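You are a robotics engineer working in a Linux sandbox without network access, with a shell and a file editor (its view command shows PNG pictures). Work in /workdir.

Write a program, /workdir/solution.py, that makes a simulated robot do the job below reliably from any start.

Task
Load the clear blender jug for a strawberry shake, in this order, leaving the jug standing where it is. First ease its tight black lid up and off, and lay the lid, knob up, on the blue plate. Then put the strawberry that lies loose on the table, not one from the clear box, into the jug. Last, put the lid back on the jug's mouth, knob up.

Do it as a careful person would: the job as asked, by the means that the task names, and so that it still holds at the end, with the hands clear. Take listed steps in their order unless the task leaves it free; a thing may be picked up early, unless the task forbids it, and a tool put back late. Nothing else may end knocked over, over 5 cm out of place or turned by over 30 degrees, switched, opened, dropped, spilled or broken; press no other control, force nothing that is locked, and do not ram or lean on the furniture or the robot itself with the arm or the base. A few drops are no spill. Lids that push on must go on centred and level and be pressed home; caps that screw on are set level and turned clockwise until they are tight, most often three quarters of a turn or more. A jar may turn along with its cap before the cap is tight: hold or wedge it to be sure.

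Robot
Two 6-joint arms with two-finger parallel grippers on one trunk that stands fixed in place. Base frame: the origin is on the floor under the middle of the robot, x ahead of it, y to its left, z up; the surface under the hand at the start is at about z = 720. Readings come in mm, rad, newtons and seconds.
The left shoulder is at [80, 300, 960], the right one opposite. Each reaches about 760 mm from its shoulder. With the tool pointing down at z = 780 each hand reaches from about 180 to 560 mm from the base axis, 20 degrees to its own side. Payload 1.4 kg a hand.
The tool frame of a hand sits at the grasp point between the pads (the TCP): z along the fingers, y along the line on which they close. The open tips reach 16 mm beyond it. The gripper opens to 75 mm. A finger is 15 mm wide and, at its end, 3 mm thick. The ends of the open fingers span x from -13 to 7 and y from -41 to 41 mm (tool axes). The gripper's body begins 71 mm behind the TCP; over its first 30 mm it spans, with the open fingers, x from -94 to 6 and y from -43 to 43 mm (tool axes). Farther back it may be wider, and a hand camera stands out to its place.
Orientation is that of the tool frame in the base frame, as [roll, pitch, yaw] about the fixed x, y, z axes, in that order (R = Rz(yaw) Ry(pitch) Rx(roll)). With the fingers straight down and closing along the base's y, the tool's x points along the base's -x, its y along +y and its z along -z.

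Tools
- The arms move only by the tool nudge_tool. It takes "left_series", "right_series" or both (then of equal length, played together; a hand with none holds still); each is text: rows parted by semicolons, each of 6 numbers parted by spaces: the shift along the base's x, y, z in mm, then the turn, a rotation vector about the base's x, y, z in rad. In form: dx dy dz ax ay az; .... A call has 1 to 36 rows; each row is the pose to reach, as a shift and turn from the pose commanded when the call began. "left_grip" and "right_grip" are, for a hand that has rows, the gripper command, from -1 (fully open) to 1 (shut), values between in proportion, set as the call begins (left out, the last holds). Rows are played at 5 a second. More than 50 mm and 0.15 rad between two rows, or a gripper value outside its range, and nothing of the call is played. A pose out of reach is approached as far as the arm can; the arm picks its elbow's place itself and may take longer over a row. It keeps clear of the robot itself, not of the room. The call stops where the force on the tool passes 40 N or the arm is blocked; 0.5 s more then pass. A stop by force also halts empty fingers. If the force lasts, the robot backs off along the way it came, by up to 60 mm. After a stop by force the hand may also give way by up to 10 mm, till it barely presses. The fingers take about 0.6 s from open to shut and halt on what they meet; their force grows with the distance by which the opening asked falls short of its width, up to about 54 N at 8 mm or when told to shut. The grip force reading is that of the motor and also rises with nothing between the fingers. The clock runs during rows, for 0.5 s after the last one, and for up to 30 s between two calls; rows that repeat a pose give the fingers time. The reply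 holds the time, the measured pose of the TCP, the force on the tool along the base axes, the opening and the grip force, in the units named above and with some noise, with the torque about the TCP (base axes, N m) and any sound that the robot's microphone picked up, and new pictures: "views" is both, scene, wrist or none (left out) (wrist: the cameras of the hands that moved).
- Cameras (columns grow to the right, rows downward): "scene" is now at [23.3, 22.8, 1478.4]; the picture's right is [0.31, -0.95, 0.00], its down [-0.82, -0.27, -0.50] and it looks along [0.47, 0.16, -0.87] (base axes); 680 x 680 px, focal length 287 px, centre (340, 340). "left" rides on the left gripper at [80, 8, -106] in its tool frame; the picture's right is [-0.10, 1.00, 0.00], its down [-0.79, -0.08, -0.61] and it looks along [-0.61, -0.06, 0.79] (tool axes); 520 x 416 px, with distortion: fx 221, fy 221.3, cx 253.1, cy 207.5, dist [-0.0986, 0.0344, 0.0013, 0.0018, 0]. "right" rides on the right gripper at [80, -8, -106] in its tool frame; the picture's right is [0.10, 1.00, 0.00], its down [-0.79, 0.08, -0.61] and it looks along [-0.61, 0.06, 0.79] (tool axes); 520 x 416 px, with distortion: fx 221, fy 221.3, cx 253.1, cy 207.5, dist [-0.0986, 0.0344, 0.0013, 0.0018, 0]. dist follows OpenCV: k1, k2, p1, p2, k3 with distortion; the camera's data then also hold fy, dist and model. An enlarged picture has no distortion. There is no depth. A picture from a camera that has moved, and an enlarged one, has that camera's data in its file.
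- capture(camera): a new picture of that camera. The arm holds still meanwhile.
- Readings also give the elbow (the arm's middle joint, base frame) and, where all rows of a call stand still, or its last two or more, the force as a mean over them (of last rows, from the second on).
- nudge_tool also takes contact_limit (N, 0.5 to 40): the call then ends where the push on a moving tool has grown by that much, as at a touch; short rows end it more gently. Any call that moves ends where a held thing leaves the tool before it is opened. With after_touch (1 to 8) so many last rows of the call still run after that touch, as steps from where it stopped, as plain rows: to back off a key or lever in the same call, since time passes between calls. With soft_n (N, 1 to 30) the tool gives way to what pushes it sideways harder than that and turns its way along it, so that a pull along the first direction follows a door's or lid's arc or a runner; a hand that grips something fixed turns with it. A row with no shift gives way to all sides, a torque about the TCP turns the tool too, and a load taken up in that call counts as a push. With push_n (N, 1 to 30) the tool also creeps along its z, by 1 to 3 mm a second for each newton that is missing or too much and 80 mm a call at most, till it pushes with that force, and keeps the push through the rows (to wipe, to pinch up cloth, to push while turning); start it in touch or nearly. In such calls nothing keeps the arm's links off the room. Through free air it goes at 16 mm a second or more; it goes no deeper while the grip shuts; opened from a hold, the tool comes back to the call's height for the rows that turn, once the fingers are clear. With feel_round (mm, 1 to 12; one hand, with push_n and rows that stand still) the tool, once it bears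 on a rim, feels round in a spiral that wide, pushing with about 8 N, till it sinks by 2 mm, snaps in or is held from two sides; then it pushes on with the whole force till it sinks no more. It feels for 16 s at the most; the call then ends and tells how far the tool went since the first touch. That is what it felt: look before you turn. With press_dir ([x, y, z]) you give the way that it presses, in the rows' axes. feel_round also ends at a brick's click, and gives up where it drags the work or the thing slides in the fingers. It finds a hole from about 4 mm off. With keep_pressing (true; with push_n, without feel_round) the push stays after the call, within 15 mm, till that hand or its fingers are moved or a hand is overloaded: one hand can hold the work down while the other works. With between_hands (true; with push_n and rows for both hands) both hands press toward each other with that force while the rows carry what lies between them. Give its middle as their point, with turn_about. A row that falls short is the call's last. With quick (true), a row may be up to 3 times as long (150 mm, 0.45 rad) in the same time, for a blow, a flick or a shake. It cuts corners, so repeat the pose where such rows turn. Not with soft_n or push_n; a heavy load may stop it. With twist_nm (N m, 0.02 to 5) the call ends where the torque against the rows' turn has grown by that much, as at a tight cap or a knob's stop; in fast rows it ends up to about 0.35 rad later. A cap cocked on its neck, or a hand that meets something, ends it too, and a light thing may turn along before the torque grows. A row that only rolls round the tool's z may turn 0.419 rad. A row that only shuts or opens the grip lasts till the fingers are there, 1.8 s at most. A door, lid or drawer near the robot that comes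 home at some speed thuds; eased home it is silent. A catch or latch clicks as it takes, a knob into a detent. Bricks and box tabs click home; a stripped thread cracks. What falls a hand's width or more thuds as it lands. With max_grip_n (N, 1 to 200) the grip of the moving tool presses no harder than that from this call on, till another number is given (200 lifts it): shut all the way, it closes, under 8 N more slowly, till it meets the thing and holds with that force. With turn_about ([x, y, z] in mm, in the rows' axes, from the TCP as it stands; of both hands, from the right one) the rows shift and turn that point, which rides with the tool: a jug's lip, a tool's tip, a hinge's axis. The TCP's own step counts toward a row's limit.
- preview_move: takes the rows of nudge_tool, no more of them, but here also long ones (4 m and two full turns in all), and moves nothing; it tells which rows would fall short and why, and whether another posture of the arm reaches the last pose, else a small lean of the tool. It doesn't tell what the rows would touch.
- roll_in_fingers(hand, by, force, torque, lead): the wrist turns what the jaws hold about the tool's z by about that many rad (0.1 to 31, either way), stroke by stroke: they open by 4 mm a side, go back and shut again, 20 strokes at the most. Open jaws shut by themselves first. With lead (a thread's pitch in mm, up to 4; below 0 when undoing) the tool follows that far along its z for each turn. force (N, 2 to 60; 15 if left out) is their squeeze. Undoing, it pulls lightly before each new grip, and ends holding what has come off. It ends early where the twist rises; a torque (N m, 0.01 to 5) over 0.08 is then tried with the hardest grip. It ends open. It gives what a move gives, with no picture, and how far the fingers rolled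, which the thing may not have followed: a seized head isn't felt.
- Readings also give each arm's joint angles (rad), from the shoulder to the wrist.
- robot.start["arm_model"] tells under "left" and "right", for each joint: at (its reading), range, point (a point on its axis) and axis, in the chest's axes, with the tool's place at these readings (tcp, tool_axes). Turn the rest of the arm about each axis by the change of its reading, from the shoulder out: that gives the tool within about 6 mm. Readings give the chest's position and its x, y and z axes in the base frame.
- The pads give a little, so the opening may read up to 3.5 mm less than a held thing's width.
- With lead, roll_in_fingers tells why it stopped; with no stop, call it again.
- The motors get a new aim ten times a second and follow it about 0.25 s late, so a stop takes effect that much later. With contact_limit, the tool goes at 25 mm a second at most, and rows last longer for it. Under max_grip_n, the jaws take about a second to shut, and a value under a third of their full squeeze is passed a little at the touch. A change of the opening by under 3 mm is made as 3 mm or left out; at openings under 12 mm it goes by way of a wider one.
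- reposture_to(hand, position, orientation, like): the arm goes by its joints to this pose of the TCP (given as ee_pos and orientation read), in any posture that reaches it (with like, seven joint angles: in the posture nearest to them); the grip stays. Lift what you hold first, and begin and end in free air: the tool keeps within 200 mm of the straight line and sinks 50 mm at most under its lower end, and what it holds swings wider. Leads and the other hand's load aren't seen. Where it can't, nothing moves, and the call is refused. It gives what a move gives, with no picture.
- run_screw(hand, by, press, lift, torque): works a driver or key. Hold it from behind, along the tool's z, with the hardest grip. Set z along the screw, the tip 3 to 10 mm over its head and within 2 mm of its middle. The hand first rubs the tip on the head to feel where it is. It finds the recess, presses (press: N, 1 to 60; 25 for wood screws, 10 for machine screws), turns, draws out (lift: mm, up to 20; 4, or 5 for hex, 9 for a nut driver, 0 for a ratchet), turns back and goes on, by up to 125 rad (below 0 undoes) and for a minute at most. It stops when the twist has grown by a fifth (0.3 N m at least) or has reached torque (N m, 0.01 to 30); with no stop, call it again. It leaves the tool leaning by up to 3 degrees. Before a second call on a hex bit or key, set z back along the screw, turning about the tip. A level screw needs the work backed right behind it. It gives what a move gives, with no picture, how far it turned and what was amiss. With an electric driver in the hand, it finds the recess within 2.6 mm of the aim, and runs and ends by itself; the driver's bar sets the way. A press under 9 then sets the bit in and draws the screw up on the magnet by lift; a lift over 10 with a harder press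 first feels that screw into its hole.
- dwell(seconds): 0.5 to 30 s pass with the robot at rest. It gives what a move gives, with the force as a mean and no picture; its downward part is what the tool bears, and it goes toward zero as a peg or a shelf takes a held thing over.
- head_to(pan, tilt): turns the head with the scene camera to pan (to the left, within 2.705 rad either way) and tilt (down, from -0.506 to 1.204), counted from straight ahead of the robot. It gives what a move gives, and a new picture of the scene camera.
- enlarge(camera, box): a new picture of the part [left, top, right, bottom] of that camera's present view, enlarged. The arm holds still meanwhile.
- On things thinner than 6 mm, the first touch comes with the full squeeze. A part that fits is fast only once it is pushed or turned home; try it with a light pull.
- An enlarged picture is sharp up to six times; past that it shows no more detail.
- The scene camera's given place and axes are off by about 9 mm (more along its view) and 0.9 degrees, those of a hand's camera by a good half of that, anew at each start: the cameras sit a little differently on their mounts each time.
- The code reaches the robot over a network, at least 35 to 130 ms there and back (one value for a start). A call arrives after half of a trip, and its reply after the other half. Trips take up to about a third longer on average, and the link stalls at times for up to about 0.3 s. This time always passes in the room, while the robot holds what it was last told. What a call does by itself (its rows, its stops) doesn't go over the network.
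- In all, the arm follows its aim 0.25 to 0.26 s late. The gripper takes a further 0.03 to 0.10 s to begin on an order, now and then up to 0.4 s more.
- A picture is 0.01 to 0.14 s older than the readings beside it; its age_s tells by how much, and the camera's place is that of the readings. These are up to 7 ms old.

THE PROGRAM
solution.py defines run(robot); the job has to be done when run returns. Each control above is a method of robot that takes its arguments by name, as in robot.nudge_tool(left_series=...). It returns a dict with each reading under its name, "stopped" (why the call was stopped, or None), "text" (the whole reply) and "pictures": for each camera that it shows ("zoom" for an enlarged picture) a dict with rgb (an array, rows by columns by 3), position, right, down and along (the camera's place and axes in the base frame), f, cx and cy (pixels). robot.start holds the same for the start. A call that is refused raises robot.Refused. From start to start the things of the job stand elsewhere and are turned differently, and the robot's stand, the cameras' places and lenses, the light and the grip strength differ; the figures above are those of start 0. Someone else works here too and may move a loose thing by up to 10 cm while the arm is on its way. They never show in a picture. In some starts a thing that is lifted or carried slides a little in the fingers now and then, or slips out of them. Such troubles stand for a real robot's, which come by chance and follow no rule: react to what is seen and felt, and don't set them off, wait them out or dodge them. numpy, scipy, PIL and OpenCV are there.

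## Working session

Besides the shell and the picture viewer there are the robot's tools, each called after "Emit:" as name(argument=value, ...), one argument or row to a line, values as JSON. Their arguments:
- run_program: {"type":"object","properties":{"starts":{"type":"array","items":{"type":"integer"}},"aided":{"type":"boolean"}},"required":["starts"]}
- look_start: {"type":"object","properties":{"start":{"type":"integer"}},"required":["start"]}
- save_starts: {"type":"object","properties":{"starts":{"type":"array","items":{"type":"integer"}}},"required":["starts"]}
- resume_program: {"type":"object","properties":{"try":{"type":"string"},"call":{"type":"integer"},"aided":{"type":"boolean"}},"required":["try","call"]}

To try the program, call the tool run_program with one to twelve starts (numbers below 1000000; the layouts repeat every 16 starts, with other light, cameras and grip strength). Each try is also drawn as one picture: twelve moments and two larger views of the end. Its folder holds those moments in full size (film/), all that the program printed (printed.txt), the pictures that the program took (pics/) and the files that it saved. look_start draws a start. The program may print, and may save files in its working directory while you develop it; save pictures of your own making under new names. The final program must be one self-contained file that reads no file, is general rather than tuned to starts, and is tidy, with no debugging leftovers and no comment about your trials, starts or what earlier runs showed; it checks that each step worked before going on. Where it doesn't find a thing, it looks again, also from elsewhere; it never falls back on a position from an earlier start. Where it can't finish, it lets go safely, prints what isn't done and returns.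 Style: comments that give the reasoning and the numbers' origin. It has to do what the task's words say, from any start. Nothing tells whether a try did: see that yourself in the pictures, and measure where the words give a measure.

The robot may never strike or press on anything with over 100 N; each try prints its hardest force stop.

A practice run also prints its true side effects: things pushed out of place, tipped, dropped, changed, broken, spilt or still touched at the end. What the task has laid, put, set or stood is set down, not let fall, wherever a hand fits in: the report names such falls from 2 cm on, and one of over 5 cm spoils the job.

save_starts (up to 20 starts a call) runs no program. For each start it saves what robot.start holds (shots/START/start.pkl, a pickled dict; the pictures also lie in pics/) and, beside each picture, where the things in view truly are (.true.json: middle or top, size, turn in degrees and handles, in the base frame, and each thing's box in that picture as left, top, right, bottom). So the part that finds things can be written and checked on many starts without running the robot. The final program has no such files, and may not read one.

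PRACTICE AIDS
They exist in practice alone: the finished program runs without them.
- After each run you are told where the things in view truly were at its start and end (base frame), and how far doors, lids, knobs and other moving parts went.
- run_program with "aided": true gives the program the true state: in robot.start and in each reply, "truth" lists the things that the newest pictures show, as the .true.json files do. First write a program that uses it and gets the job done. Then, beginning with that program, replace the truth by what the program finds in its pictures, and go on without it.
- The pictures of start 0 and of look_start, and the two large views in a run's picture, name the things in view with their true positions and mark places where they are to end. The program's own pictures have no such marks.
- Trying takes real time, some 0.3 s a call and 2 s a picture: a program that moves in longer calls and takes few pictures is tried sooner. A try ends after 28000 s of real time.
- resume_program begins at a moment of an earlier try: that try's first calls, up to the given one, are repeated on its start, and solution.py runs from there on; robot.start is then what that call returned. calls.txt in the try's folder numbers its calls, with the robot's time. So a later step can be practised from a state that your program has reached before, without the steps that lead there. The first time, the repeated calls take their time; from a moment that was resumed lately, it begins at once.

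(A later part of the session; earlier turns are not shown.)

```bash
cd /workdir; cat dev/main.py
```

```text
# ---------------------------------------------------------------------------------------
# Moving

class Setback(Exception):
    """A step didn't work this time; it is begun again from a fresh look."""


class OutOfReach(Setback):
    """No plan was found; the next try may stretch the arms further."""


# Corners of the fully open finger on the +y side that the hand camera sees in outline, and
# the middle of the fingertips' lower corners (tool frame).
FINGER = np.array([[-35.3, 37.5, -29.9], [-3.2, 37.5, 14.6], [8.8, 38.8, 17.0],
                   [7.4, 45.1, -11.2], [8.2, 60.7, -51.2]])
TIP = np.array([8.0, 0.0, 16.5])
OPEN = 75.0
# Stiffness of the joints in N m/rad, from the way the hand sags under a load.
STIFFNESS = np.array([80, 80, 80, 10, 10, 10])
# The elbow's range for planning. It is straight at 0.24 rad, and near there the soft arm
# overshoots by centimetres and goes on swinging. Folded further than the upper end, the
# arm refuses poses although the joint has range left.
ELBOW = (0.85, 2.72)
ELBOW_AT_NEED = 0.55
BERRY_GRIP = 2.6   # at least: six times a strawberry's weight; soft food dents from 7 N on
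HIGH = MOUTH + 65  # with the TCP this high, the hand and a held strawberry pass over the jug


def hand_rotation(heading, tilt):
    """Fingers down, then raised by tilt toward heading; the camera is on the lower side."""
    return turn(heading * UP) @ turn([0, -tilt, 0]) @ np.diag([-1.0, 1.0, -1.0])


def hand_points(opening):
    """Points that fill the fingers, gripper, wrist, camera and its stalk (tool frame)."""
    half = opening / 2
    finger = np.vstack([block((-10, half, 0), (9, half + 5, 17)), block((-25, half, -15), (9, half + 10, -6)),
                        block((-40, half, -35), (9, half + 17, -25)), block((-55, half, -71), (9, half + 24, -45))])
    return np.vstack([finger, finger * [1, -1, 1], block((-94, -45, -170), (6, 45, -71)),
                      block((-120, -45, -250), (0, 45, -170)), block((6, -15, -120), (60, 15, -96)),
                      block((60, -28, -126), (100, 28, -86))])


class Arm:
    """One arm with its hand camera.

    The joints are soft and stick, so every move is reckoned from the measured pose and not
    from the commanded one: whatever sag there is then stays compensated.
    """

    def __init__(self, robot, side):
        self.robot, self.side = robot, side
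        self.sign = 1 if side == "left" else -1
        model = robot.start["arm_model"][side]
        chest, axes = np.array(robot.start["chest position"]), np.array(robot.start["chest axes"])
        self.used = [i for i, (low, high) in enumerate(model["range"]) if high > low]
        self.home = np.array(model["at"])[self.used]
        self.limits = np.array(model["range"])[self.used] + [0.08, -0.08]
        self.limits[2] = ELBOW
        self.pivots = np.array(model["point"])[self.used] @ axes + chest
        self.hinges = unit(np.array(model["axis"])[self.used] @ axes)
        self.home_pos = np.array(model["tcp"]) @ axes + chest
        self.home_rot = Rotation.from_matrix((np.array(model["tool_axes"]) @ axes).T).as_matrix()
        self.bend = np.eye(3)             # from the tool's read orientation to its true one
        self.camera_shift = np.zeros(3)   # from the camera's given place to its true one
        self.offset = np.zeros(3)         # from the head camera's coordinates to this arm's, at the jug
        self.way_in = []                  # poses above the work by which the hand has come
        self.asked = OPEN                 # the opening last asked for
        self.held_width = None            # the opening on what it holds; None when empty
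        self.taken_at = None              # way_in and pose of the last grasp
        self.read(robot.start)

    def read(self, reply):
        self.pos = np.array(reply[self.side + "_ee_pos"], float)
        self.read_rot = Rotation.from_euler("xyz", reply[self.side + "_orientation"]).as_matrix()
        self.width, self.squeeze = reply[self.side + "_gripper_width"], reply[self.side + "_gripper_force"]
        self.joints = np.array(reply[self.side + "_joint angles"])[self.used]

    @property
    def rot(self):
        return self.read_rot @ self.bend

    def forward(self, joints):
        """The tool's position, orientation and Jacobian at these joint angles."""
        rot, shift, pivots, hinges = np.eye(3), np.zeros(3), [], []
        for hinge, pivot, angle in zip(self.hinges, self.pivots, joints - self.home):
            pivots.append(rot @ pivot + shift)
            hinges.append(rot @ hinge)
            step = turn(hinge * angle)
            shift, rot = rot @ (pivot - step @ pivot) + shift, rot @ step
        pos = rot @ self.home_pos + shift
        return pos, rot @ self.home_rot, np.c_[np.cross(hinges, pos - np.array(pivots)), hinges].T

    def reaches(self, pos, rot):
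        """Damped least squares within the joints' ranges; a radian counts as 200 mm."""
        joints, scale = self.home.copy(), np.array([1, 1, 1, 200, 200, 200.0])
        for _ in range(40):
            at, facing, slopes = self.forward(joints)
            miss = np.r_[pos - at, turn_of(rot @ self.bend.T @ facing.T)] * scale
            if np.linalg.norm(miss) < 0.5:
                return True
            slopes = slopes * scale[:, None]
            step = np.linalg.solve(slopes.T @ slopes + 25 * np.eye(6), slopes.T @ miss)
            joints = np.clip(joints + step * min(1, 0.3 / np.abs(step).max()), *self.limits.T)
        return False

    def heading_to(self, point):
        return np.arctan2(point[1] - self.pivots[0][1], point[0] - self.pivots[0][0])

    def nudge(self, rows, opening=None):
        """Plays these rows and tells why they were stopped, if they were."""
        order = {self.side + "_series": "; ".join(" ".join("%.4f" % v for v in row) for row in rows)}
        if opening is not None:
            self.asked = min(opening, OPEN)
            order[self.side + "_grip"] = float(1 - 2 * self.asked / OPEN)
        reply = self.robot.nudge_tool(**order)
        self.read(reply)
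        LOG(self.side, 't', reply['t'], 'pos', self.pos, 'by', rows[-1][:3], 'f', np.array(reply[self.side + '_wrist_force']), 'w', self.width, self.squeeze, reply['stopped'] or '')
        return reply["stopped"]

    def set_fingers(self, opening, rows=2):
        self.nudge(np.zeros((rows, 6)), opening)

    def shift(self, by=(0, 0, 0), twist=(0, 0, 0), step=30.0, hold=0, opening=None):
        """One straight move in rows of step mm and 0.11 rad, with hold more rows to settle."""
        total = np.r_[by, twist].astype(float)
        count = min(36 - hold, int(np.ceil(max(np.linalg.norm(by) / step, np.linalg.norm(twist) / 0.11, 1))))
        stopped = self.nudge([total * min(1, (i + 1) / count) for i in range(count + hold)], opening)
        if self.held_width:
            self.check_hold(stopped)
        if stopped:
            raise Setback("the %s arm was stopped: %s" % (self.side, stopped))

    def check_hold(self, stopped):
        """Fingers that only pinch don't follow a thing that slides, so they are closed by a step."""
        if self.squeeze < 1.3 and self.asked > 0:
            self.set_fingers(self.asked - 3)
        elif "left the tool" in str(stopped):
            self.set_fingers(self.asked)
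        # The pads give by up to 3.5 mm; fingers that have shut twice as far have lost their hold.
        if self.squeeze < 1 or self.width < self.held_width - 7:
            self.held_width = None
            raise Setback("it slipped out of the %s hand" % self.side)

    def trim(self, pos, rot, **options):
        self.shift(pos - self.pos, turn_of(rot @ self.rot.T), **options)

    def go(self, pos, rot, **options):
        """Goes to a pose in free air. The joints' friction leaves it 5 to 12 mm off, rarely 25."""
        for _ in range(3):
            self.trim(pos, rot, **options)
            if np.linalg.norm(self.pos - pos) < 12:
                return
        if np.linalg.norm(self.pos - pos) > 25:
            raise Setback("the %s hand doesn't get to its place" % self.side)

    def enter(self, *poses, **options):
        """Goes through poses above the work and keeps them as the way out."""
        self.leave()
        for pose in poses:
            self.go(*pose, **options)
            self.way_in.append(pose)

    def leave(self):
        while self.way_in:
            self.go(*self.way_in[-1], step=20)
            self.way_in.pop()

    def park(self, wide=False):
        """Out of the head camera's view of the table, and higher than anything on it."""
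        self.leave()
        if self.pos[2] < HIGH - 40:
            self.trim(np.r_[self.pos[:2], HIGH], self.rot)
        x, y, heading = (150, 500, 1.0) if wide else (260, 400, 0.35)
        self.go(np.array([x, y * self.sign, HIGH + 25]), hand_rotation(heading * self.sign, 0.4),
                step=40, opening=OPEN)

    def press(self, point, force):
        """Adds so many newtons straight down on a held point; returns what isn't lost by sinking.

        Each joint is wound up by what that force asks of it. Just aiming lower would bend
        the soft wrist and shove the light jug forward.
        """
        slopes = self.forward(self.joints)[2]
        load = -force * np.r_[UP, np.cross(point - self.pos, UP)]
        move = slopes @ (slopes.T @ load / 1000 / STIFFNESS)
        height = self.pos[2]
        self.shift(move[:3], move[3:], step=6)
        return force * np.clip(1 - (self.pos[2] - height) / move[2], 0, 1)

    def pinch(self, narrowest):
        """Closes on a strawberry step by step until the grip is just firm enough.

        A limit on the grip force is passed at the touch, which would bruise it. Its own give
        doses the force instead, by about 2 N a mm. The gripper makes no step under 3 mm, so
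        the last ones, from just over its 46 mm on, go by way of a wider opening.
        """
        while self.squeeze < BERRY_GRIP and self.asked > narrowest:
            if self.asked > 51 and self.squeeze < 0.6:
                self.set_fingers(self.asked - 3)
            else:
                opening = self.asked - (1.5 if self.squeeze < 1.2 else 0.8)
                self.set_fingers(self.asked + 3)
                self.set_fingers(opening)

    def grasp(self, widths, soft=False):
        """Closes the fingers and checks by opening and force that they hold the thing as meant."""
        opening = self.asked
        if soft:
            self.pinch(widths[0])
        else:
            self.set_fingers(0, rows=4)
        if self.squeeze < 2 or not widths[0] < self.width < widths[1]:
            self.let_go(opening)
            raise Setback("the %s fingers found no proper hold" % self.side)
        self.held_width, self.taken_at = self.width, (list(self.way_in), (self.pos, self.rot))

    def let_go(self, opening=OPEN):
        self.held_width = None
        self.set_fingers(opening, rows=4)

    def view_of(self, picture):
        view = View(picture, self.read_rot @ self.camera_shift)
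        correction = self.rot @ self.read_rot.T
        view.eye = self.pos + correction @ (view.eye - self.pos)
        view.axes = view.axes @ correction.T
        return view

    def look(self):
        return self.view_of(self.robot.capture(camera=self.side)["pictures"][self.side])

    def find_camera(self, view):
        """Learns how the camera sits on its mount from where it sees the fully open fingers."""
        share = np.linspace(0, 1, 14)[:, None]
        edges = [(0, 1, share), (2, 3, np.linspace(0.15, 0.9, 6)[:, None]), (3, 4, share[1:])]
        points = np.vstack([FINGER[a] + (FINGER[b] - FINGER[a]) * t for a, b, t in edges])
        along = np.vstack([np.tile(unit(FINGER[b] - FINGER[a]), (len(t), 1)) for a, b, t in edges])
        points, along = np.vstack([points, points * [1, -1, 1]]), np.vstack([along, along * [-1, 1, -1]])

        def place(values):
            return self.pos + (points + values) @ self.rot.T

        def outline(values):
            return place, unit(view.pixel(place(values + along)) - view.pixel(place(values)))[:, ::-1] * [1, -1]

        values, match = fit_edges(view, view.lightness(), outline, np.zeros(3), (6, 6, 6), (18, 12, 8, 4, 3))
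        LOG('camera', self.side, values, match)
        if match > 0.7:
            self.camera_shift = self.camera_shift - values
        return match > 0.7


# ---------------------------------------------------------------------------------------
# The job

ATTEMPTS = 7          # for each step
CLEAR_VIEW = 0.6      # share of its outline that must match for a thing in plain view,
FAIR_VIEW = 0.45      # for one that is in shadow or mirrors what it lies on,
PART_VIEW = 0.33      # and for one that the hand half hides
NEARBY = grid(9, 9, 3, (-8, -4, 0, 4, 8))   # where a lid is sought that has just been seen
BERRY_OPENING = 70.0
PINCH = np.array([-3.0, 0.0, 2.0])   # middle of the pads' area near the tips (tool frame)


class Job:
    """Places kept here are in the head camera's coordinates; an arm adds its offset."""

    def __init__(self, robot):
        self.robot = robot
        self.left, self.right = self.arms = Arm(robot, "left"), Arm(robot, "right")
        self.head_shift = np.zeros(3)
        self.scene = View(robot.start["pictures"]["scene"])
        self.seat = None     # the lid's pose when it is on the jug
        self.foot = None
        self.handle = np.empty((0, 3))
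        self.plate = None
        self.tilt = None     # of the left hand on the lid
        self.lid_in_hand = None
        self.seating_force = 5.5   # grows if the lid doesn't go home; a harder press can shift the jug

    # --- finding things

    def close_up(self, point, radius):
        """The head camera's view of so many mm around a point, enlarged six times at most."""
        scene = self.scene
        half = max(scene.size[0] / 12, radius * scene.f[0] / ((point - scene.eye) @ scene.axes[2]))
        middle = np.clip(scene.pixel(point), half, scene.size - half)
        box = np.round(np.r_[middle - half, middle + half]).tolist()
        return View(self.robot.enlarge(camera="scene", box=box)["pictures"]["zoom"], self.head_shift)

    def jug_view(self):
        return self.close_up(self.seat[:3] - 80 * UP, 170)

    def overviews(self, by_hand=True):
        """Views of the table, each with a way to look closer, for as long as more are wanted:
        from the head, again with the free arms further aside, then from each free hand."""
        free = [arm for arm in self.arms if not arm.held_width]
        for wide in (False, True):
            for arm in free if wide else ():
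                arm.park(wide=True)
            self.scene = View(self.robot.capture(camera="scene")["pictures"]["scene"], self.head_shift)
            yield self.scene, self.close_up
        for arm in free if by_hand else ():
            arm.go(np.array([300, 240 * arm.sign, HIGH + 40]), hand_rotation(-0.3 * arm.sign, 0.4), hold=1)
< truncated lines 307-506 >
... if self.held_lid()[2] > lid[2] + 18:
                return
        raise Setback("the lid doesn't come up")

    def ease_off(self, lid, heading):
        """Draws the lid out of the mouth; if the jug comes along, sets it down and rocks the lid."""
        arm = self.left
        self.follow_jug(self.jug_view(), 50)
        # Where the lid sits now is where this arm has to bring it back to.
        arm.offset = lid[:3] - self.seat[:3]
        for rock in (0.04, 0.07, 0.1):
            self.lift_lid(lid, heading)
            # A foot that has risen by 18 mm seems some 12 mm further from the head camera.
            foot, match = fit_foot(self.jug_view(), self.foot, 0)
            LOG('ease', foot - self.foot, match, self.foot_match)
            if match > 0.5 * self.foot_match:
                return
            self.set_down(lid[:3], heading, leeway=4, force=1.5)
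            for side in (1, -2, 2, -1):
                arm.shift(twist=side * rock * level_direction(heading), hold=1)
        self.set_down(lid[:3], heading, leeway=4, force=1.5)
        arm.let_go()
        raise Setback("the jug comes up with its lid")

    def set_down(self, place, heading, leeway, force):
        """Lowers the lid until it bears within leeway of the place's height, then presses it.

        The force reading is mostly the joints' friction, so a touch is told by the hand
        ceasing to sink. The press is taken back at the end, or the opened hand would jump.
        """
        arm = self.left
        stalls, pressed = 0, 0.0
        for _ in range(30):
            lid = self.held_lid()
            gap = lid[2] - place[2]
            if stalls and gap < leeway:
                pressed += arm.press(lid[:3], 1.5)
            else:
                # The soft wrist pushes the lid 2 mm ahead at the touch, so the last 9 mm aim that much short.
                aim = place - (2 if gap < 9 else 0) * level_direction(heading)
                arm.trim(*self.lid_grip(np.r_[aim[:2], lid[2] - np.clip(gap + 1, 3, 6)], heading), step=3)
            stalls = stalls + 1 if lid[2] - self.held_lid()[2] < 1.5 else 0
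            LOG('lower', self.held_lid() - np.r_[place, 0, 0], pressed)
            if stalls and pressed >= force:
                arm.press(lid[:3], 1.5 - pressed)
                return
            if stalls > 3 and not pressed:
                break
        raise Setback("the lid comes to rest too high")

    def lay_lid(self):
        arm = self.left
        for _ in range(4):
            rest = self.plate + LID_ON_PLATE * UP + arm.offset
            heading = self.lid_heading(rest)
            high, low = np.r_[rest[:2], MOUTH + arm.offset[2] + 55], rest + 50 * UP
            if not all(self.clearance(arm, LID[0] + place) > 8 for place in np.linspace(high, rest, 12)):
                raise Setback("the plate is too close to the jug")
            arm.enter(self.lid_grip(high, heading))
            arm.go(*self.lid_grip(low, heading), hold=1)
            lid = self.see_held_lid()
            # The plate is sought again over 110 mm, as far as someone may have moved it.
            view = self.close_up(self.plate + 20 * UP, 220)
            plate, match = fit_plate(view, self.plate, grid(112, 112, 8))
            LOG('plate', plate, match)
            if match < 0.25:
                raise Setback("the plate isn't under the lid")
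            moved, self.plate = apart(plate, self.plate), plate
            if moved < 20:
                break
        # The arm's errors here differ from those at the jug; the head sees lid and plate together.
        seen, match = fit_lid(view, lid - np.r_[arm.offset, 0, 0], grid(20, 20, 4, range(-15, 16, 5)))
        LOG('head lid', seen, match, 'offset', lid[:3] - seen[:3], 'was', arm.offset)
        rest = self.plate + LID_ON_PLATE * UP + (lid[:3] - seen[:3] if match > FAIR_VIEW else arm.offset)
        arm.trim(*self.lid_grip(rest + 18 * UP, heading), step=10)
        self.set_down(rest, heading, leeway=12, force=3)
        arm.let_go()

    def seat_lid(self):
        arm = self.left
        heading = arm.heading_to(self.seat)
        arm.enter(self.lid_grip(self.seat[:3] + arm.offset + 55 * UP, heading))
        self.see_held_lid()
        arm.trim(*self.lid_grip(self.seat[:3] + arm.offset + 32 * UP, heading), step=8, hold=1)
        self.see_held_lid()
        self.follow_jug(self.jug_view(), 14)
        self.set_down(self.seat[:3] + arm.offset, heading, leeway=4, force=self.seating_force)
        arm.let_go()

    def is_seated(self, lid):
        """Within the skirt's play, and as low and level as it was found. The head camera tells
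        that to half a millimetre; a lid with its skirt on the rim is 6 mm too high."""
        miss = lid - self.seat
        return apart(lid, self.seat) < 6 and abs(miss[2]) < 2 and np.hypot(*miss[3:]) < 0.035

    # --- the strawberry

    def plan_grasp(self, berry):
        """An arm and its poses on the strawberry, 80 mm over it and high above it.

        Best is an upright hand that shuts across the widest ring. It turns and leans away
        from that as far as reach and the jug ask for it; leant by more than 40 degrees, its
        camera would come within 25 mm of the table.
        """
        leans = [np.zeros(3)] + [size * level_direction(way) for size in np.radians([12, 22, 30, 35, 40])
                                 for way in np.radians(np.arange(0, 360, 30))]
        options = []
        for arm in self.arms:
            # Further askew, the pads would meet the cone's flank or crush its tip.
            for skew, cost in ((0, 0), (15, 1), (-15, 1), (30, 4), (-30, 4)):
                for yaw in berry[3] + np.radians([skew, skew + 180]):
                    for lean in leans:
                        rot = turn(lean) @ hand_rotation(yaw, 0)
                        slope = abs(rot[2, 1])   # of the closing line: one finger nears the table
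                        if slope < 0.27:
                            options.append((cost + (slope / 0.12) ** 2 + 8 * lean @ lean + 12 * (arm is self.left)
                                            - 0.5 * np.cos(yaw - arm.heading_to(berry)), arm, rot))
        points = hand_points(BERRY_OPENING)
        for _, arm, rot in sorted(options, key=lambda option: option[0]):
            grip = self.berry_grip(berry + np.r_[arm.offset, 0, 0], rot)
            if apart(grip, arm.pivots[0]) > 700 or not self.way_is_free(arm, [(grip, rot), (grip + 80 * UP, rot)], points, 18):
                continue
            outward = level_direction(arm.heading_to(grip) - np.pi / 2)
            for tilt in np.radians([0, 15, 30, 45]):
                high = np.r_[grip[:2], HIGH + arm.offset[2]], turn(tilt * outward) @ rot
                if self.way_is_free(arm, [(grip + 80 * UP, rot), high], points, 18):
                    return arm, rot, high
        raise OutOfReach("no hand has a free way to the strawberry")

    @staticmethod
    def berry_grip(berry, rot):
        """Where the TCP goes. Seen askew, the strawberry's middle lies further toward its tip."""
        axis = level_direction(berry[3])
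        middle = berry[:3] - 11 * abs(axis @ rot[:, 1]) * axis
        return middle - rot @ PINCH + max(0, abs(rot[2, 1]) * BERRY_OPENING / 2 - 3) * UP

    @staticmethod
    def find_berry_again(arm, berry):
        """The first look from the hand, whose readings may be a centimetre or two off."""
        seen, match = fit_berry(arm.look(), berry, grid(35, 35, 5, range(-35, 36, 5)), 12)
        LOG('see berry', seen, match)
        if match < FAIR_VIEW or abs(seen[3] - berry[3]) > 0.45:
            raise Setback("the strawberry has moved")
        return np.r_[seen[:3], berry[3:]]

    @staticmethod
    def follow_berry(arm, berry):
        """In the hand's shadow the outline can be too dull to fit; a red middle then shows
        that the strawberry is still there."""
        view = arm.look()
        seen, match = fit_berry(view, berry, grid(5, 5, 5, (-5, 0, 5)), 4)
        LOG('see berry', seen, match)
        if match > 0.68:
            return np.r_[seen[:3], berry[3:]]
        if np.percentile(sample(view.redness(), view.pixel(berry[:3] + block([-9] * 3, [9] * 3))), 25) < RED:
            raise Setback("the strawberry has moved")
        return berry

    def take_berry(self, berry):
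        arm, rot, high = self.plan_grasp(berry)
        LOG('plan', arm.side, rot[:, 2], np.degrees(np.arcsin(level_direction(berry[3]) @ rot[:, 1])), high[1][:, 2])
        berry = berry + np.r_[arm.offset, 0, 0]
        arm.enter(high, (self.berry_grip(berry, rot) + 80 * UP, rot), opening=BERRY_OPENING, step=25, hold=1)
        berry = self.find_berry_again(arm, berry)
        grip = self.berry_grip(berry, rot)
        if not self.way_is_free(arm, [(grip + 80 * UP, rot), (grip, rot)], hand_points(BERRY_OPENING), 6):
            raise Setback("the strawberry isn't where it was planned for")
        # At 45 mm the fingertips are still above the strawberry.
        for height in (45, 20, 0, 0, 0, 0):
            arm.trim(self.berry_grip(berry, rot) + height * UP, rot, step=10, hold=1)
            berry = self.follow_berry(arm, berry)
            miss = arm.pos - self.berry_grip(berry, rot)
            LOG('miss', miss)
            if np.hypot(*miss[:2]) < 4 and miss[2] < 4:
                break
        arm.way_in[-1] = arm.pos + 80 * UP, rot
        arm.grasp((38, 58), soft=True)   # under 38 mm the pads are on the taper
        arm.trim(arm.pos + 30 * UP, rot, step=8)
        return arm

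    def plan_release(self, arm):
        """The gripper is wider than the mouth, so only the fingers go in: as deep as they fit."""
        mouth = self.seat[:3] + arm.offset
        points = hand_points(arm.held_width + 14)
        options = []
        for tilt, slant, ahead in product(np.radians(np.arange(0, 71, 5)), np.radians([0, -25, 25]), (0, 12, -12)):
            heading = arm.heading_to(mouth) + slant
            rot, place = hand_rotation(heading, tilt), mouth + ahead * level_direction(heading)
            for depth in range(40, -16, -5):
                if self.clearance(arm, place - depth * UP + points @ rot.T) > 12:
                    options.append((depth, [(place - depth * UP, rot), (place + 55 * UP, rot)]))
                    break
        for _, poses in sorted(options, key=lambda option: -option[0]):
            if self.way_is_free(arm, poses, points, 12):
                LOG('release', _, np.degrees(np.arccos(-poses[0][1][2, 2])))
                return poses
        raise OutOfReach("the %s hand has no free way into the jug" % arm.side)

    def put_berry_in(self, arm):
        (low, rot), (high, _) = self.plan_release(arm)
        arm.enter((high, rot), step=20)
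        arm.trim(high - 25 * UP, rot, step=10, hold=1)
        arm.trim(low + 10 * UP, rot, step=8)
        arm.trim(low, rot, step=5, hold=1)
        LOG('release miss', arm.pos - low)
        arm.let_go(arm.width + 14)

    # --- the steps

    def lid_to_plate(self):
        arm = self.left
        if arm.held_width:
            self.plate = self.find_plate()
        else:
            lid = self.find_lid([MOUTH, TABLE + 15])
            self.follow_jug(self.jug_view(), 110, least=15)
            lift = self.ease_off if self.is_seated(lid) else self.lift_lid
            lift(*self.take_lid(lid))
        self.lay_lid()
        arm.park()
        lid, self.plate = self.find_lid([TABLE + LID_ON_PLATE, MOUTH]), self.find_plate()
        # The lid's rim is 26 mm narrower than the plate's.
        if apart(lid, self.plate) > 22 or lid[2] > TABLE + 40 or np.hypot(*lid[3:]) > 0.12:
            raise Setback("the lid doesn't lie on the plate")

    def berry_to_jug(self):
        arm = next((arm for arm in self.arms if arm.held_width), None)
        if arm is None:
            view = self.jug_view()
            # With the lid off, the foot's own shadow can pass for a shift of 10 mm.
            self.follow_jug(view, 100, least=15)
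            self.handle = fit_handle(view, self.seat[:3])
            LOG('handle', np.degrees(np.arctan2(self.handle[0, 1], self.handle[0, 0])))
            berry = self.find_berry()
            if berry is None:
                return
            arm = self.take_berry(berry)
        self.put_berry_in(arm)
        arm.park()
        if not self.berry_in_jug():
            raise Setback("the strawberry isn't in the jug")

    def lid_to_jug(self):
        arm = self.left
        if not arm.held_width:
            lid = self.find_lid([TABLE + LID_ON_PLATE, MOUTH])
            self.follow_jug(self.jug_view(), 100, least=15)
            self.lift_lid(*self.take_lid(lid))
        self.seat_lid()
        arm.park()
        lid = self.find_lid([MOUTH, TABLE + 15])
        self.follow_jug(self.jug_view(), 14)
        LOG('end', lid - self.seat)
        if not self.is_seated(lid):
            self.seating_force += 3
            raise Setback("the lid isn't home on the jug")

    def attempt(self, step):
        for _ in range(ATTEMPTS):
            try:
                step()
                return True
            except (Setback, self.robot.Refused) as setback:
                print("Setback:", setback)
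                LOG('SETBACK', setback)
                for arm in self.arms if isinstance(setback, OutOfReach) else ():
                    arm.limits[2, 0] = max(arm.limits[2, 0] - 0.15, ELBOW_AT_NEED)
                self.back_off()
        return False

    def back_off(self, give_up=False):
        """Frees the hands. What they hold is kept, or on giving up put back where it was taken."""
        for arm in self.arms:
            for _ in range(2):   # a second time if the thing slips out on the way
                try:
                    if arm.held_width and give_up:
                        way_in, grip = arm.taken_at
                        arm.enter(*way_in)
                        arm.trim(grip[0] + 20 * UP, grip[1], step=15)
                        arm.trim(grip[0] - 5 * UP, grip[1], step=5)
                        arm.let_go()
                    if arm.held_width:
                        arm.leave()
                    else:
                        arm.park()
                    break
                except (Setback, self.robot.Refused) as setback:
                    print("Setback:", setback)

    def run(self):
        steps = [(self.survey, "finding the jug and the plate"),
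                 (self.lid_to_plate, "laying the lid on the plate"),
                 (self.berry_to_jug, "putting the strawberry into the jug"),
                 (self.lid_to_jug, "putting the lid back on")]
        for number, (step, _) in enumerate(steps):
            if not self.attempt(step):
                self.back_off(give_up=True)
                print("Not done:", "; ".join(name for _, name in steps[number:]))
                return
        print("Done: the strawberry is in the jug and the lid is back on.")


def run(robot):
    Job(robot).run()
```

```bash
cd /workdir; cat dev/vis.py; cat dev/tail.py; cat dev/build.sh; cat dev/sh.sh; cat dev/pinches.py; cat dev/ed.py
```

```text
"""Load the blender jug: lid onto the plate, strawberry into the jug, lid back on.

The head camera finds the things and checks the result of each step. Its picture and the
arms' readings disagree by a centimetre or two, so the hand cameras guide every grasp, and
each arm first looks at the seated lid to learn where the jug's mouth is in its own readings.
All things are located by fitting the outline of a body of revolution to a picture.
Units are mm, rad and N; poses are in the base frame.
"""
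from itertools import product

import cv2
import numpy as np
from scipy.spatial.transform import Rotation

UP = np.array([0.0, 0.0, 1.0])


def turn(vector):
    return Rotation.from_rotvec(vector).as_matrix()


def turn_of(matrix):
    return Rotation.from_matrix(matrix).as_rotvec()


def unit(vector):
    return np.asarray(vector, float) / np.linalg.norm(vector, axis=-1, keepdims=True)


def level_direction(angle):
    return np.stack([np.cos(angle), np.sin(angle), 0 * angle], -1)


def apart(a, b):
    """The horizontal distance between two places."""
    return np.hypot(a[0] - b[0], a[1] - b[1])


def revolve(profile, count=90):
    """Points of a body of revolution about z, from (radius, height) pairs."""
    around = level_direction(np.linspace(0, 2 * np.pi, count, endpoint=False))
    return np.vstack([radius * around + height * UP for radius, height in profile])


def grid(x, y, step, heights=(0,)):
    return np.array([[a, b, c] for a in np.arange(-x, x + 1, step)
                     for b in np.arange(-y, y + 1, step) for c in heights], float)


def block(low, high):
    """Points that fill a box, at most 12 mm apart."""
    ticks = [np.linspace(a, b, int(np.ceil((b - a) / 12)) + 1) for a, b in zip(low, high)]
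    return np.stack(np.meshgrid(*ticks), -1).reshape(-1, 3)


# ---------------------------------------------------------------------------------------
# Shapes. The table's height is given; the things' sizes are measured from their pictures.

TABLE = 720.0
JUG_HEIGHT = 205.0
MOUTH = TABLE + JUG_HEIGHT
WALL_RADIUS = 66.5   # middle of the jug's 3 mm wall
FOOT_RADIUS = 51.0   # the dark ring that the jug stands on
# Centre line of the 18 mm handle, from the middle of the mouth, when it points along x.
HANDLE = np.array([[r, 0, -depth] for r, depth in [
    (76, 28), (86, 28), (96, 29), (105, 37), (108, 50), (107, 65),
    (106, 80), (105, 95), (103, 108), (95, 119), (84, 122), (74, 122)]], float)
HANDLE_RADIUS = 9.0

# The lid's origin is the middle of the face that rests on the jug's rim. It is split into
# convex parts: top, knob and the skirt that goes into the mouth (with 3 mm of play).
# A lid pose is (x, y, z, lean about x, lean about y).
LID = [revolve([(73.5, 0.4), (73.5, 8.2), (72.3, 10.3), (70.6, 11.2), (24, 16)]),
       revolve([(24.6, 16), (24.6, 21.9), (22.9, 24.6), (18, 25.2)], 30),
       revolve([(62, 0), (62, -12.5)])]
KNOB_FOOT = 16.0      # the knob is only 9 mm tall, so the fingertips go right down to its foot
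LID_ON_PLATE = 19.0   # the skirt's depth plus the thickness of the plate's floor
PLATE = [revolve([(99, 17), (99, 20)])]

# The strawberry is a blunt cone along x with its origin in the widest ring, near the leaves.
# It is a little wider than tall and rests with its tip raised. Its pose is (x, y, z, yaw, pitch).
BERRY = [revolve([(3, -38), (6.5, -36), (11.5, -30), (15.4, -22.5), (19.5, -14), (21.4, -7.5), (22, -3), (22, 1),
                  (21.3, 5.5), (19.8, 9.5), (13.6, 13)], 24)[:, [2, 0, 1]] * [1, 1.04, 0.98] @ turn([0, 0.18, 0]).T]
BERRY_RADIUS = 22.0
BERRY_AREA = 1800.0   # of its outline, in mm^2
RED = 0.17            # half of its redness when it is seen through the jug
BERRY_IN_JUG = 47.0   # height of its middle over the table when it lies on the jug's floor

# The middle and the half sizes of the part of the table that the arms can work on.
WORK_MIDDLE = np.array([520.0, 0.0, 0.0])
WORK_HALF = (280, 600)


def lid_rotation(pose):
    return turn([pose[3], pose[4], 0.0])


def berry_rotation(pose):
    return turn(pose[3] * UP) @ turn([0.0, pose[4], 0.0])


# ---------------------------------------------------------------------------------------
# Seeing

class View:
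    """One picture with its camera; shift corrects the camera's place."""

    def __init__(self, picture, shift=(0, 0, 0)):
        self.rgb = np.asarray(picture["rgb"])
        self.size = np.array(self.rgb.shape[1::-1])
        self.eye = np.asarray(picture["position"], float) + shift
        self.axes = Rotation.from_matrix([picture["right"], picture["down"], picture["along"]]).as_matrix()
        self.f = np.array([picture["f"], picture.get("fy") or picture["f"]], float)
        self.centre = np.array([picture["cx"], picture["cy"]], float)
        self.dist = np.zeros(5) if picture.get("dist") is None else np.asarray(picture["dist"], float)

    def pixel(self, points):
        local = (np.asarray(points, float) - self.eye) @ self.axes.T
        depth = np.maximum(local[..., 2], 1.0)
        x, y = local[..., 0] / depth, local[..., 1] / depth
        k1, k2, p1, p2, k3 = self.dist
        r2 = x * x + y * y
        gain = 1 + r2 * (k1 + r2 * (k2 + r2 * k3))
        bent = np.stack([x * gain + 2 * p1 * x * y + p2 * (r2 + 2 * x * x),
                         y * gain + p1 * (r2 + 2 * y * y) + 2 * p2 * x * y], -1)
        return bent * self.f + self.centre

    def ray(self, pixels):
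        flat = (np.reshape(pixels, (-1, 1, 2)) - self.centre) / self.f
        xy = cv2.undistortPoints(flat, np.eye(3), self.dist).reshape(np.shape(pixels))
        return unit(np.concatenate([xy, np.ones_like(xy[..., :1])], -1) @ self.axes)

    def on_plane(self, pixels, z):
        ray = self.ray(pixels)
        return self.eye + ray * (z - self.eye[2]) / np.minimum(ray[..., 2:], -1e-6)

    def pixel_area(self, point):
        """How many mm^2 a pixel covers at that point, square to the line of sight."""
        a, b, c = self.ray(self.pixel(point) + np.array([[0, 0], [1, 0], [0, 1]]))
        return np.linalg.norm(np.cross(b - a, c - a)) * np.sum((point - self.eye) ** 2)

    def shows(self, pixels):
        return np.all((pixels >= 2) & (pixels < self.size - 3), -1)

    # The colour measures are ratios, so that exposure and shadows hardly change them.
    # The 20 grey levels added to each divisor keep the grain of dark pixels from counting.

    def channels(self):
        return cv2.GaussianBlur(self.rgb.astype(np.float32), (0, 0), 0.7).transpose(2, 0, 1)

    def lightness(self):
        """Low on black things; higher on anything that is brighter or has a colour."""
        rgb = self.channels() + 20
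        return np.log(rgb.max(0)) + 1 - rgb.min(0) / rgb.max(0)

    def blueness(self):
        r, _, b = self.channels()
        return (b - r) / (b + 20)

    def redness(self):
        """0.65 on a strawberry, 0.3 on one behind glass; yellowish things like wood stay near 0."""
        r, g, b = self.channels()
        return (r - np.maximum(g, b) - np.maximum(g - b, 0)) / (r + 20)

    def greenness(self):
        r, g, b = self.channels()
        return (g - np.maximum(r, b)) / (g + 20)

    def blackness(self):
        """1 on dark pixels without colour, falling to 0 on bright or coloured ones."""
        colour = np.maximum(self.blueness(), self.redness())
        return np.clip((150 - self.channels().max(0)) / 60, 0, 1) * np.clip((0.4 - colour) / 0.15, 0, 1)


def sample(image, pixels):
    """The image's values at these pixels, in batches that cv2.remap can take."""
    where = np.asarray(pixels, np.float32).reshape(-1, pixels.shape[-2], 2)
    values = [cv2.remap(image, where[i:i + 30000], None, cv2.INTER_LINEAR, borderMode=cv2.BORDER_REPLICATE)
              for i in range(0, len(where), 30000)]
    return np.vstack(values).reshape(pixels.shape[:-1])


def edge_offsets(image, pixels, normals, reach):
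    """For each outline point: how far out along its normal the image steps up, and by how much.

    A step has to be sharp and to last for 6 pixels, which rules out thin highlights.
    """
    n = 12
    steps = np.arange(-reach - 6.5, reach + 6.6, 0.5)
    side = normals[:, ::-1] * [1, -1]
    lines = pixels[:, None] + normals[:, None] * steps[:, None]
    profile = sum(sample(image, lines + side[:, None] * k) for k in (-1, 0, 1)) / 3
    window = np.lib.stride_tricks.sliding_window_view(profile, 2 * n + 1, axis=1)
    sharp = window[..., n + 2] - window[..., n - 2]
    lasting = window[..., n + 3:].min(-1) - np.median(window[..., :n - 1], -1)
    steps = steps[n:-n]
    merit = np.sqrt(np.maximum(sharp, 0) * np.maximum(lasting, 0)) * (1 - 0.5 * (steps / reach) ** 2)
    best = 1 + np.argmax(merit[:, 1:-1], 1)
    each = np.arange(len(best))
    a, b, c = (sharp[each, best + k] for k in (-1, 0, 1))
    between = np.clip((a - c) / np.minimum(2 * (a - 2 * b + c), -1e-6), -1, 1)
    return steps[best] + 0.5 * between, np.minimum(b, lasting[each, best])


def fit_edges(view, image, outline, start, spread, reaches):
    """Moves a model's outline onto the image's edges by robust least squares.

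    outline(values) gives a function that places the outline's points, and their normals in
    the picture. spread is how far each value is expected from start; reaches is the search
    range in pixels of each round. Returns the values and the share of the outline that lies
    on an edge, which is the measure of whether the thing is really there.
    """
    start, spread = np.asarray(start, float), np.asarray(spread, float)
    values = start.copy()
    for reach in reaches:
        place, normals = outline(values)
        pixels = view.pixel(place(values))
        offsets, rise = edge_offsets(image, pixels, normals, reach)
        trust = np.clip(rise / 0.1 - 1, 0, 1) * view.shows(pixels)   # steps under 0.1 are grain
        slopes = 100 * np.stack([np.sum((view.pixel(place(values + d)) - pixels) * normals, 1)
                                 for d in np.diag(spread / 100)], 1)
        step = np.zeros(len(values))
        for width in (reach, reach / 2, reach / 3, max(reach / 4, 0.7)):
            weighted = slopes.T * trust / (1 + ((offsets - slopes @ step) / width) ** 2) ** 2
            step = np.linalg.solve(weighted @ slopes + np.eye(len(values)),
                                   weighted @ offsets + (start - values) / spread)
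        values += step * spread
    on_edge = (np.abs(offsets - slopes @ step) < 1.2) & (trust > 0.3)
    LOG_OUTLINE(pixels, on_edge)
    return values, on_edge.mean()


def outward_normals(curve, tangents):
    normals = unit(tangents)[:, ::-1] * [1, -1]
    return normals * np.sign(np.sum(normals * (curve - curve.mean(0))))


def silhouette(view, points):
    """Which points of a convex body form its outline, and the outline's normals."""
    pixels = view.pixel(points)
    index = cv2.convexHull(pixels.astype(np.float32), returnPoints=False).ravel()
    hull = pixels[index]
    return index, outward_normals(hull, np.roll(hull, -1, 0) - np.roll(hull, 1, 0))


def fit_body(view, image, parts, rotation, start, spread, reach):
    """Fits a body made of convex parts that is lower in the image than its surroundings."""
    def outline(values):
        placed = [part @ rotation(values).T + values[:3] for part in parts]
        found = [silhouette(view, points) for points in placed]
        hulls = [view.pixel(points[index]).astype(np.float32) for points, (index, _) in zip(placed, found)]
        free = np.array([all(cv2.pointPolygonTest(other, p.tolist(), True) < -1.5
                             for other in hulls if other is not hull) for hull in hulls for p in hull])
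        points = np.vstack([part[index] for part, (index, _) in zip(parts, found)])[free]
        return (lambda v: points @ rotation(v).T + v[:3]), np.vstack([n for _, n in found])[free]

    reach = max(4, int(reach * view.f[0] / np.linalg.norm(start[:3] - view.eye)))
    reaches = (reach, max(4, reach * 2 // 3), max(4, reach // 2), 4, 3, 3, 2)
    return fit_edges(view, image, outline, start, spread, reaches)


def seek_body(view, image, inside, parts, rotation, guess, shifts, spread, band):
    """Tries a body at all shifts from the guessed pose and refines the four best.

    A place scores where the image rises across the outline (sampled band mm to either side)
    and has the right colour, told by inside, within it.
    """
    soft = cv2.GaussianBlur(image, (0, 0), max(0.6, 0.25 * band * view.f[0] / np.linalg.norm(guess[:3] - view.eye)))
    body = parts[0] @ rotation(guess).T
    index, _ = silhouette(view, body + guess[:3])
    rim = body[index][np.linspace(0, len(index) - 1, 40).astype(int)]
    spokes = rim - rim.mean(0)
    places = guess[:3] + shifts[:, None] + rim
    inner, outer = view.pixel(places - band * unit(spokes)), view.pixel(places + band * unit(spokes))
    rise = np.clip((sample(soft, outer) - sample(soft, inner)) / 0.4, 0, 1)
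    core = sample(inside, view.pixel((places - 0.4 * spokes)[:, ::2])).mean(1)
    score = np.where(view.shows(outer), rise * sample(inside, inner), 0.2).mean(1) * (0.5 + 0.5 * core)
    fits = []
    for _ in range(min(4, len(shifts))):
        best = shifts[np.argmax(score)]
        score[np.linalg.norm(shifts - best, axis=1) < 1.5 * band] = -1
        fits.append(fit_body(view, image, parts, rotation, guess + np.r_[best, 0, 0], spread, 1.6 * band))
    return max(fits, key=lambda fit: fit[1])


HERE = np.zeros((1, 3))               # no shifts: the guess is only refined
FREE = (10, 10, 10, 0.08, 0.08)       # spread of a disc whose height and lean are open
AT_REST = (10, 10, 10, 0.003, 0.003)  # of one whose lean is known
FLAT = (10, 10, 0.1, 0.001, 0.001)    # and of one that lies level at a known height


def fit_lid(view, guess, shifts, spread=FREE):
    return seek_body(view, view.lightness(), view.blackness(), LID, lid_rotation, guess, shifts, spread, band=5)


def fit_plate(view, guess, shifts):
    blue = view.blueness()   # about 0.6 on the plate; at most 0.25 on white in bluish light
    pose, match = seek_body(view, -blue, np.clip((blue - 0.25) / 0.15, 0, 1), PLATE, lid_rotation,
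                            np.r_[guess, 0, 0], shifts, FLAT, band=8)
    return pose[:3], match


def fit_berry(view, guess, shifts, spread):
    # Redness is capped low because it fades on the glossy flanks, which would pass for the outline.
    red = np.clip(view.redness() / 0.24, 0, 1)
    return seek_body(view, -0.45 * red, np.clip(2 * red - 0.5, 0, 1), BERRY, berry_rotation,
                     guess, shifts, (spread, spread, spread, 0.4, 0.05), band=5)


def berry_at(view, spot):
    """The strawberry's pose that best covers the red patch at spot, and their overlap (0 to 1).

    Its outline is almost a triangle and fits tolerably three ways round, so the leaves have a say.
    """
    places = spot + grid(36, 36, 1.5)
    pixels = view.pixel(places)
    red, leaves = sample(view.redness(), pixels) > RED, sample(view.greenness(), pixels) > 0.08
    ways = []
    for yaw in np.radians(np.arange(0, 360, 6)):
        hull = cv2.convexHull(view.pixel(spot + BERRY[0] @ turn(yaw * UP).T).astype(np.float32))
        moments = cv2.moments(hull)
        centring = view.pixel(spot) - np.array([moments["m10"], moments["m01"]]) / moments["m00"]
        covered = np.array([cv2.pointPolygonTest(hull, pixel, False) >= 0 for pixel in (pixels - centring).tolist()])
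        overlap = np.sum(covered & red) / np.sum(covered & ~leaves | red)
        place = view.on_plane(view.pixel(spot) + centring, spot[2])
        crown = np.linalg.norm(places - place - 16 * level_direction(yaw), axis=1) < 16
        ways.append((overlap + 0.1 * np.sum(leaves & crown) / (leaves.sum() + 10), np.r_[place, yaw, 0], overlap))
    return max(ways, key=lambda way: way[0])[1:]


def fit_foot(view, guess, across):
    """Fits the near arc of the jug's foot, the one edge of the jug not seen through glass."""
    image = view.lightness()
    toward = view.eye - guess
    arc = level_direction(np.arctan2(toward[1], toward[0]) + np.radians(np.linspace(-80, 80, 50)))
    places = guess + grid(across, across, 2)
    soft = cv2.GaussianBlur(image, (0, 0), 1.5)
    on_foot = view.pixel(places[:, None] + FOOT_RADIUS * arc + 9 * UP)
    on_table = view.pixel(places[:, None] + (FOOT_RADIUS + 5) * arc)
    rise = np.clip((sample(soft, on_table) - sample(soft, on_foot)) / 0.4, 0, 1)
    start = places[np.argmax((rise * sample(view.blackness(), on_foot)).mean(1))]

    def place(values):
        return FOOT_RADIUS * arc + np.r_[values, guess[2]]

    def outline(values):
        pixels = view.pixel(place(values))
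        return place, outward_normals(pixels, np.gradient(pixels, axis=0))

    values, match = fit_edges(view, image, outline, start[:2], (5, 5), (6, 4, 3, 2))
    return np.r_[values, guess[2]], match


def fit_handle(view, mouth):
    """The handle's centre line: of all ways it could point, the darkest. Needs the lid off."""
    image = cv2.GaussianBlur(view.lightness(), (0, 0), 5)
    lines = np.array([HANDLE @ turn(yaw * UP).T for yaw in np.radians(np.arange(0, 360, 3))])
    return lines[np.argmin(sample(image, view.pixel(mouth + lines)).mean(1))]


def red_spots(view, z):
    """The red patches of a picture, as places at height z with their areas in strawberries."""
    red = (view.redness() > RED).astype(np.uint8)
    _, _, stats, middles = cv2.connectedComponentsWithStats(red)
    spots = []
    for pixels, middle in zip(stats[1:, cv2.CC_STAT_AREA], middles[1:]):
        place = view.on_plane(middle, z)
        if pixels >= 12 and np.all(np.abs(place - WORK_MIDDLE)[:2] < WORK_HALF):
            spots.append((place, pixels * view.pixel_area(place) / BERRY_AREA))
    return spots


def lone_berries(view, z):
    """Places of red patches of one strawberry's size. Those in the box have red neighbours."""
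    spots = red_spots(view, z)
    return [place for place, size in spots if 0.4 < size < 1.7
            and sum(area for other, area in spots if apart(other, place) < 70) < 1.9]

# ---- development wrapper
import pickle as _pk
np.set_printoptions(precision=1, suppress=True, linewidth=200)
_OUT=open('log.txt','w')
def LOG_OUTLINE(*a): pass
def LOG(*a):
    def f(x):
        if isinstance(x,tuple): return ' '.join(str(f(y)) for y in x)
        if isinstance(x,np.ndarray) and x.shape==(5,): return '%s %s'%(x[:3],np.degrees(x[3:]))
        return '%.2f'%x if isinstance(x,float) else x
    _OUT.write(' '.join(str(f(x)) for x in a)+'\n'); _OUT.flush()
class _Logged:
    def __init__(s,robot):
        s.r=robot; s.start=robot.start; s.Refused=robot.Refused; s.log=[('start',{},s.strip(robot.start))]; s.n=0
    def strip(s,r):
        d=dict(r)
        if 'pictures' in d: d['pictures']={k:{a:b for a,b in p.items() if a!='rgb'} for k,p in d['pictures'].items()}
        return d
    def __getattr__(s,n):
        def f(**k):
            r=getattr(s.r,n)(**k); s.log.append((n,k,s.strip(r))); s.n+=1
            if n in ('capture','enlarge'):
                LOG('  #%d'%s.n,n,k['camera'],'|',' | '.join('%s %s t%s y%s'%(t['name'].split()[-1],[int(c) for c in t['centre']],t.get('tilt'),int(t.get('yaw',0))) for t in r.get('truth') or [] if t['name'] in ('blender lid','blender jug','strawberry','side plate')))
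            for l in r['text'].split('\n'):
                if l.startswith('heard') or 'out of reach' in l: LOG('     #%d'%s.n,l)
            return r
        return f
_run=run
def run(robot):
    L=_Logged(robot)
    try: _run(L)
    finally:
        _pk.dump(L.log,open('log.pkl','wb'))
cd /workdir; cat dev/vis.py dev/main.py dev/tail.py > solution.py; python3 -c "import ast;ast.parse(open('solution.py').read())"
# usage: sh.sh run from to  -> compact log
awk -v a="$2" -v b="$3" 'BEGIN{on=0} $0~a{on=1} on{print} on&&b!=""&&$0~b{exit}' runs/$1/log.txt | sed 's/  */ /g; s/\[ /[/g; s/ \]/]/g' | sed -E "s/\| plate [^|]*//; s/\| jug [^|]*//" | cut -c1-170
import pickle,glob,sys
for d in sorted(glob.glob('/workdir/runs/%s_*'%sys.argv[1])):
    L=pickle.load(open(d+'/log.pkl','rb')); out=[]
    for i,(n,k,r) in enumerate(L):
        if n=='nudge_tool' and 'right_series' in k:
            g=k.get('right_grip'); a=None if g is None else (1-g)*37.5
            if r['right_gripper_force']>0.5 or r['stopped']: out.append(('#%d %.1f>'%(i,a) if a else '')+'%.1f/%.1f'%(r['right_gripper_width'],r['right_gripper_force'])+('!' if r['stopped'] else ''))
    print(d[18:],' '.join(out))
def edit(fn, pairs):
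    s=open(fn).read()
    for a,b in pairs:
        assert s.count(a)==1,(s.count(a),a)
        s=s.replace(a,b)
    open(fn,'w').write(s)
def between(fn,a,b,new):
    s=open(fn).read(); i=s.index(a); j=s.index(b,i) if b else len(s)
    open(fn,'w').write(s[:i]+new+s[j:])
```

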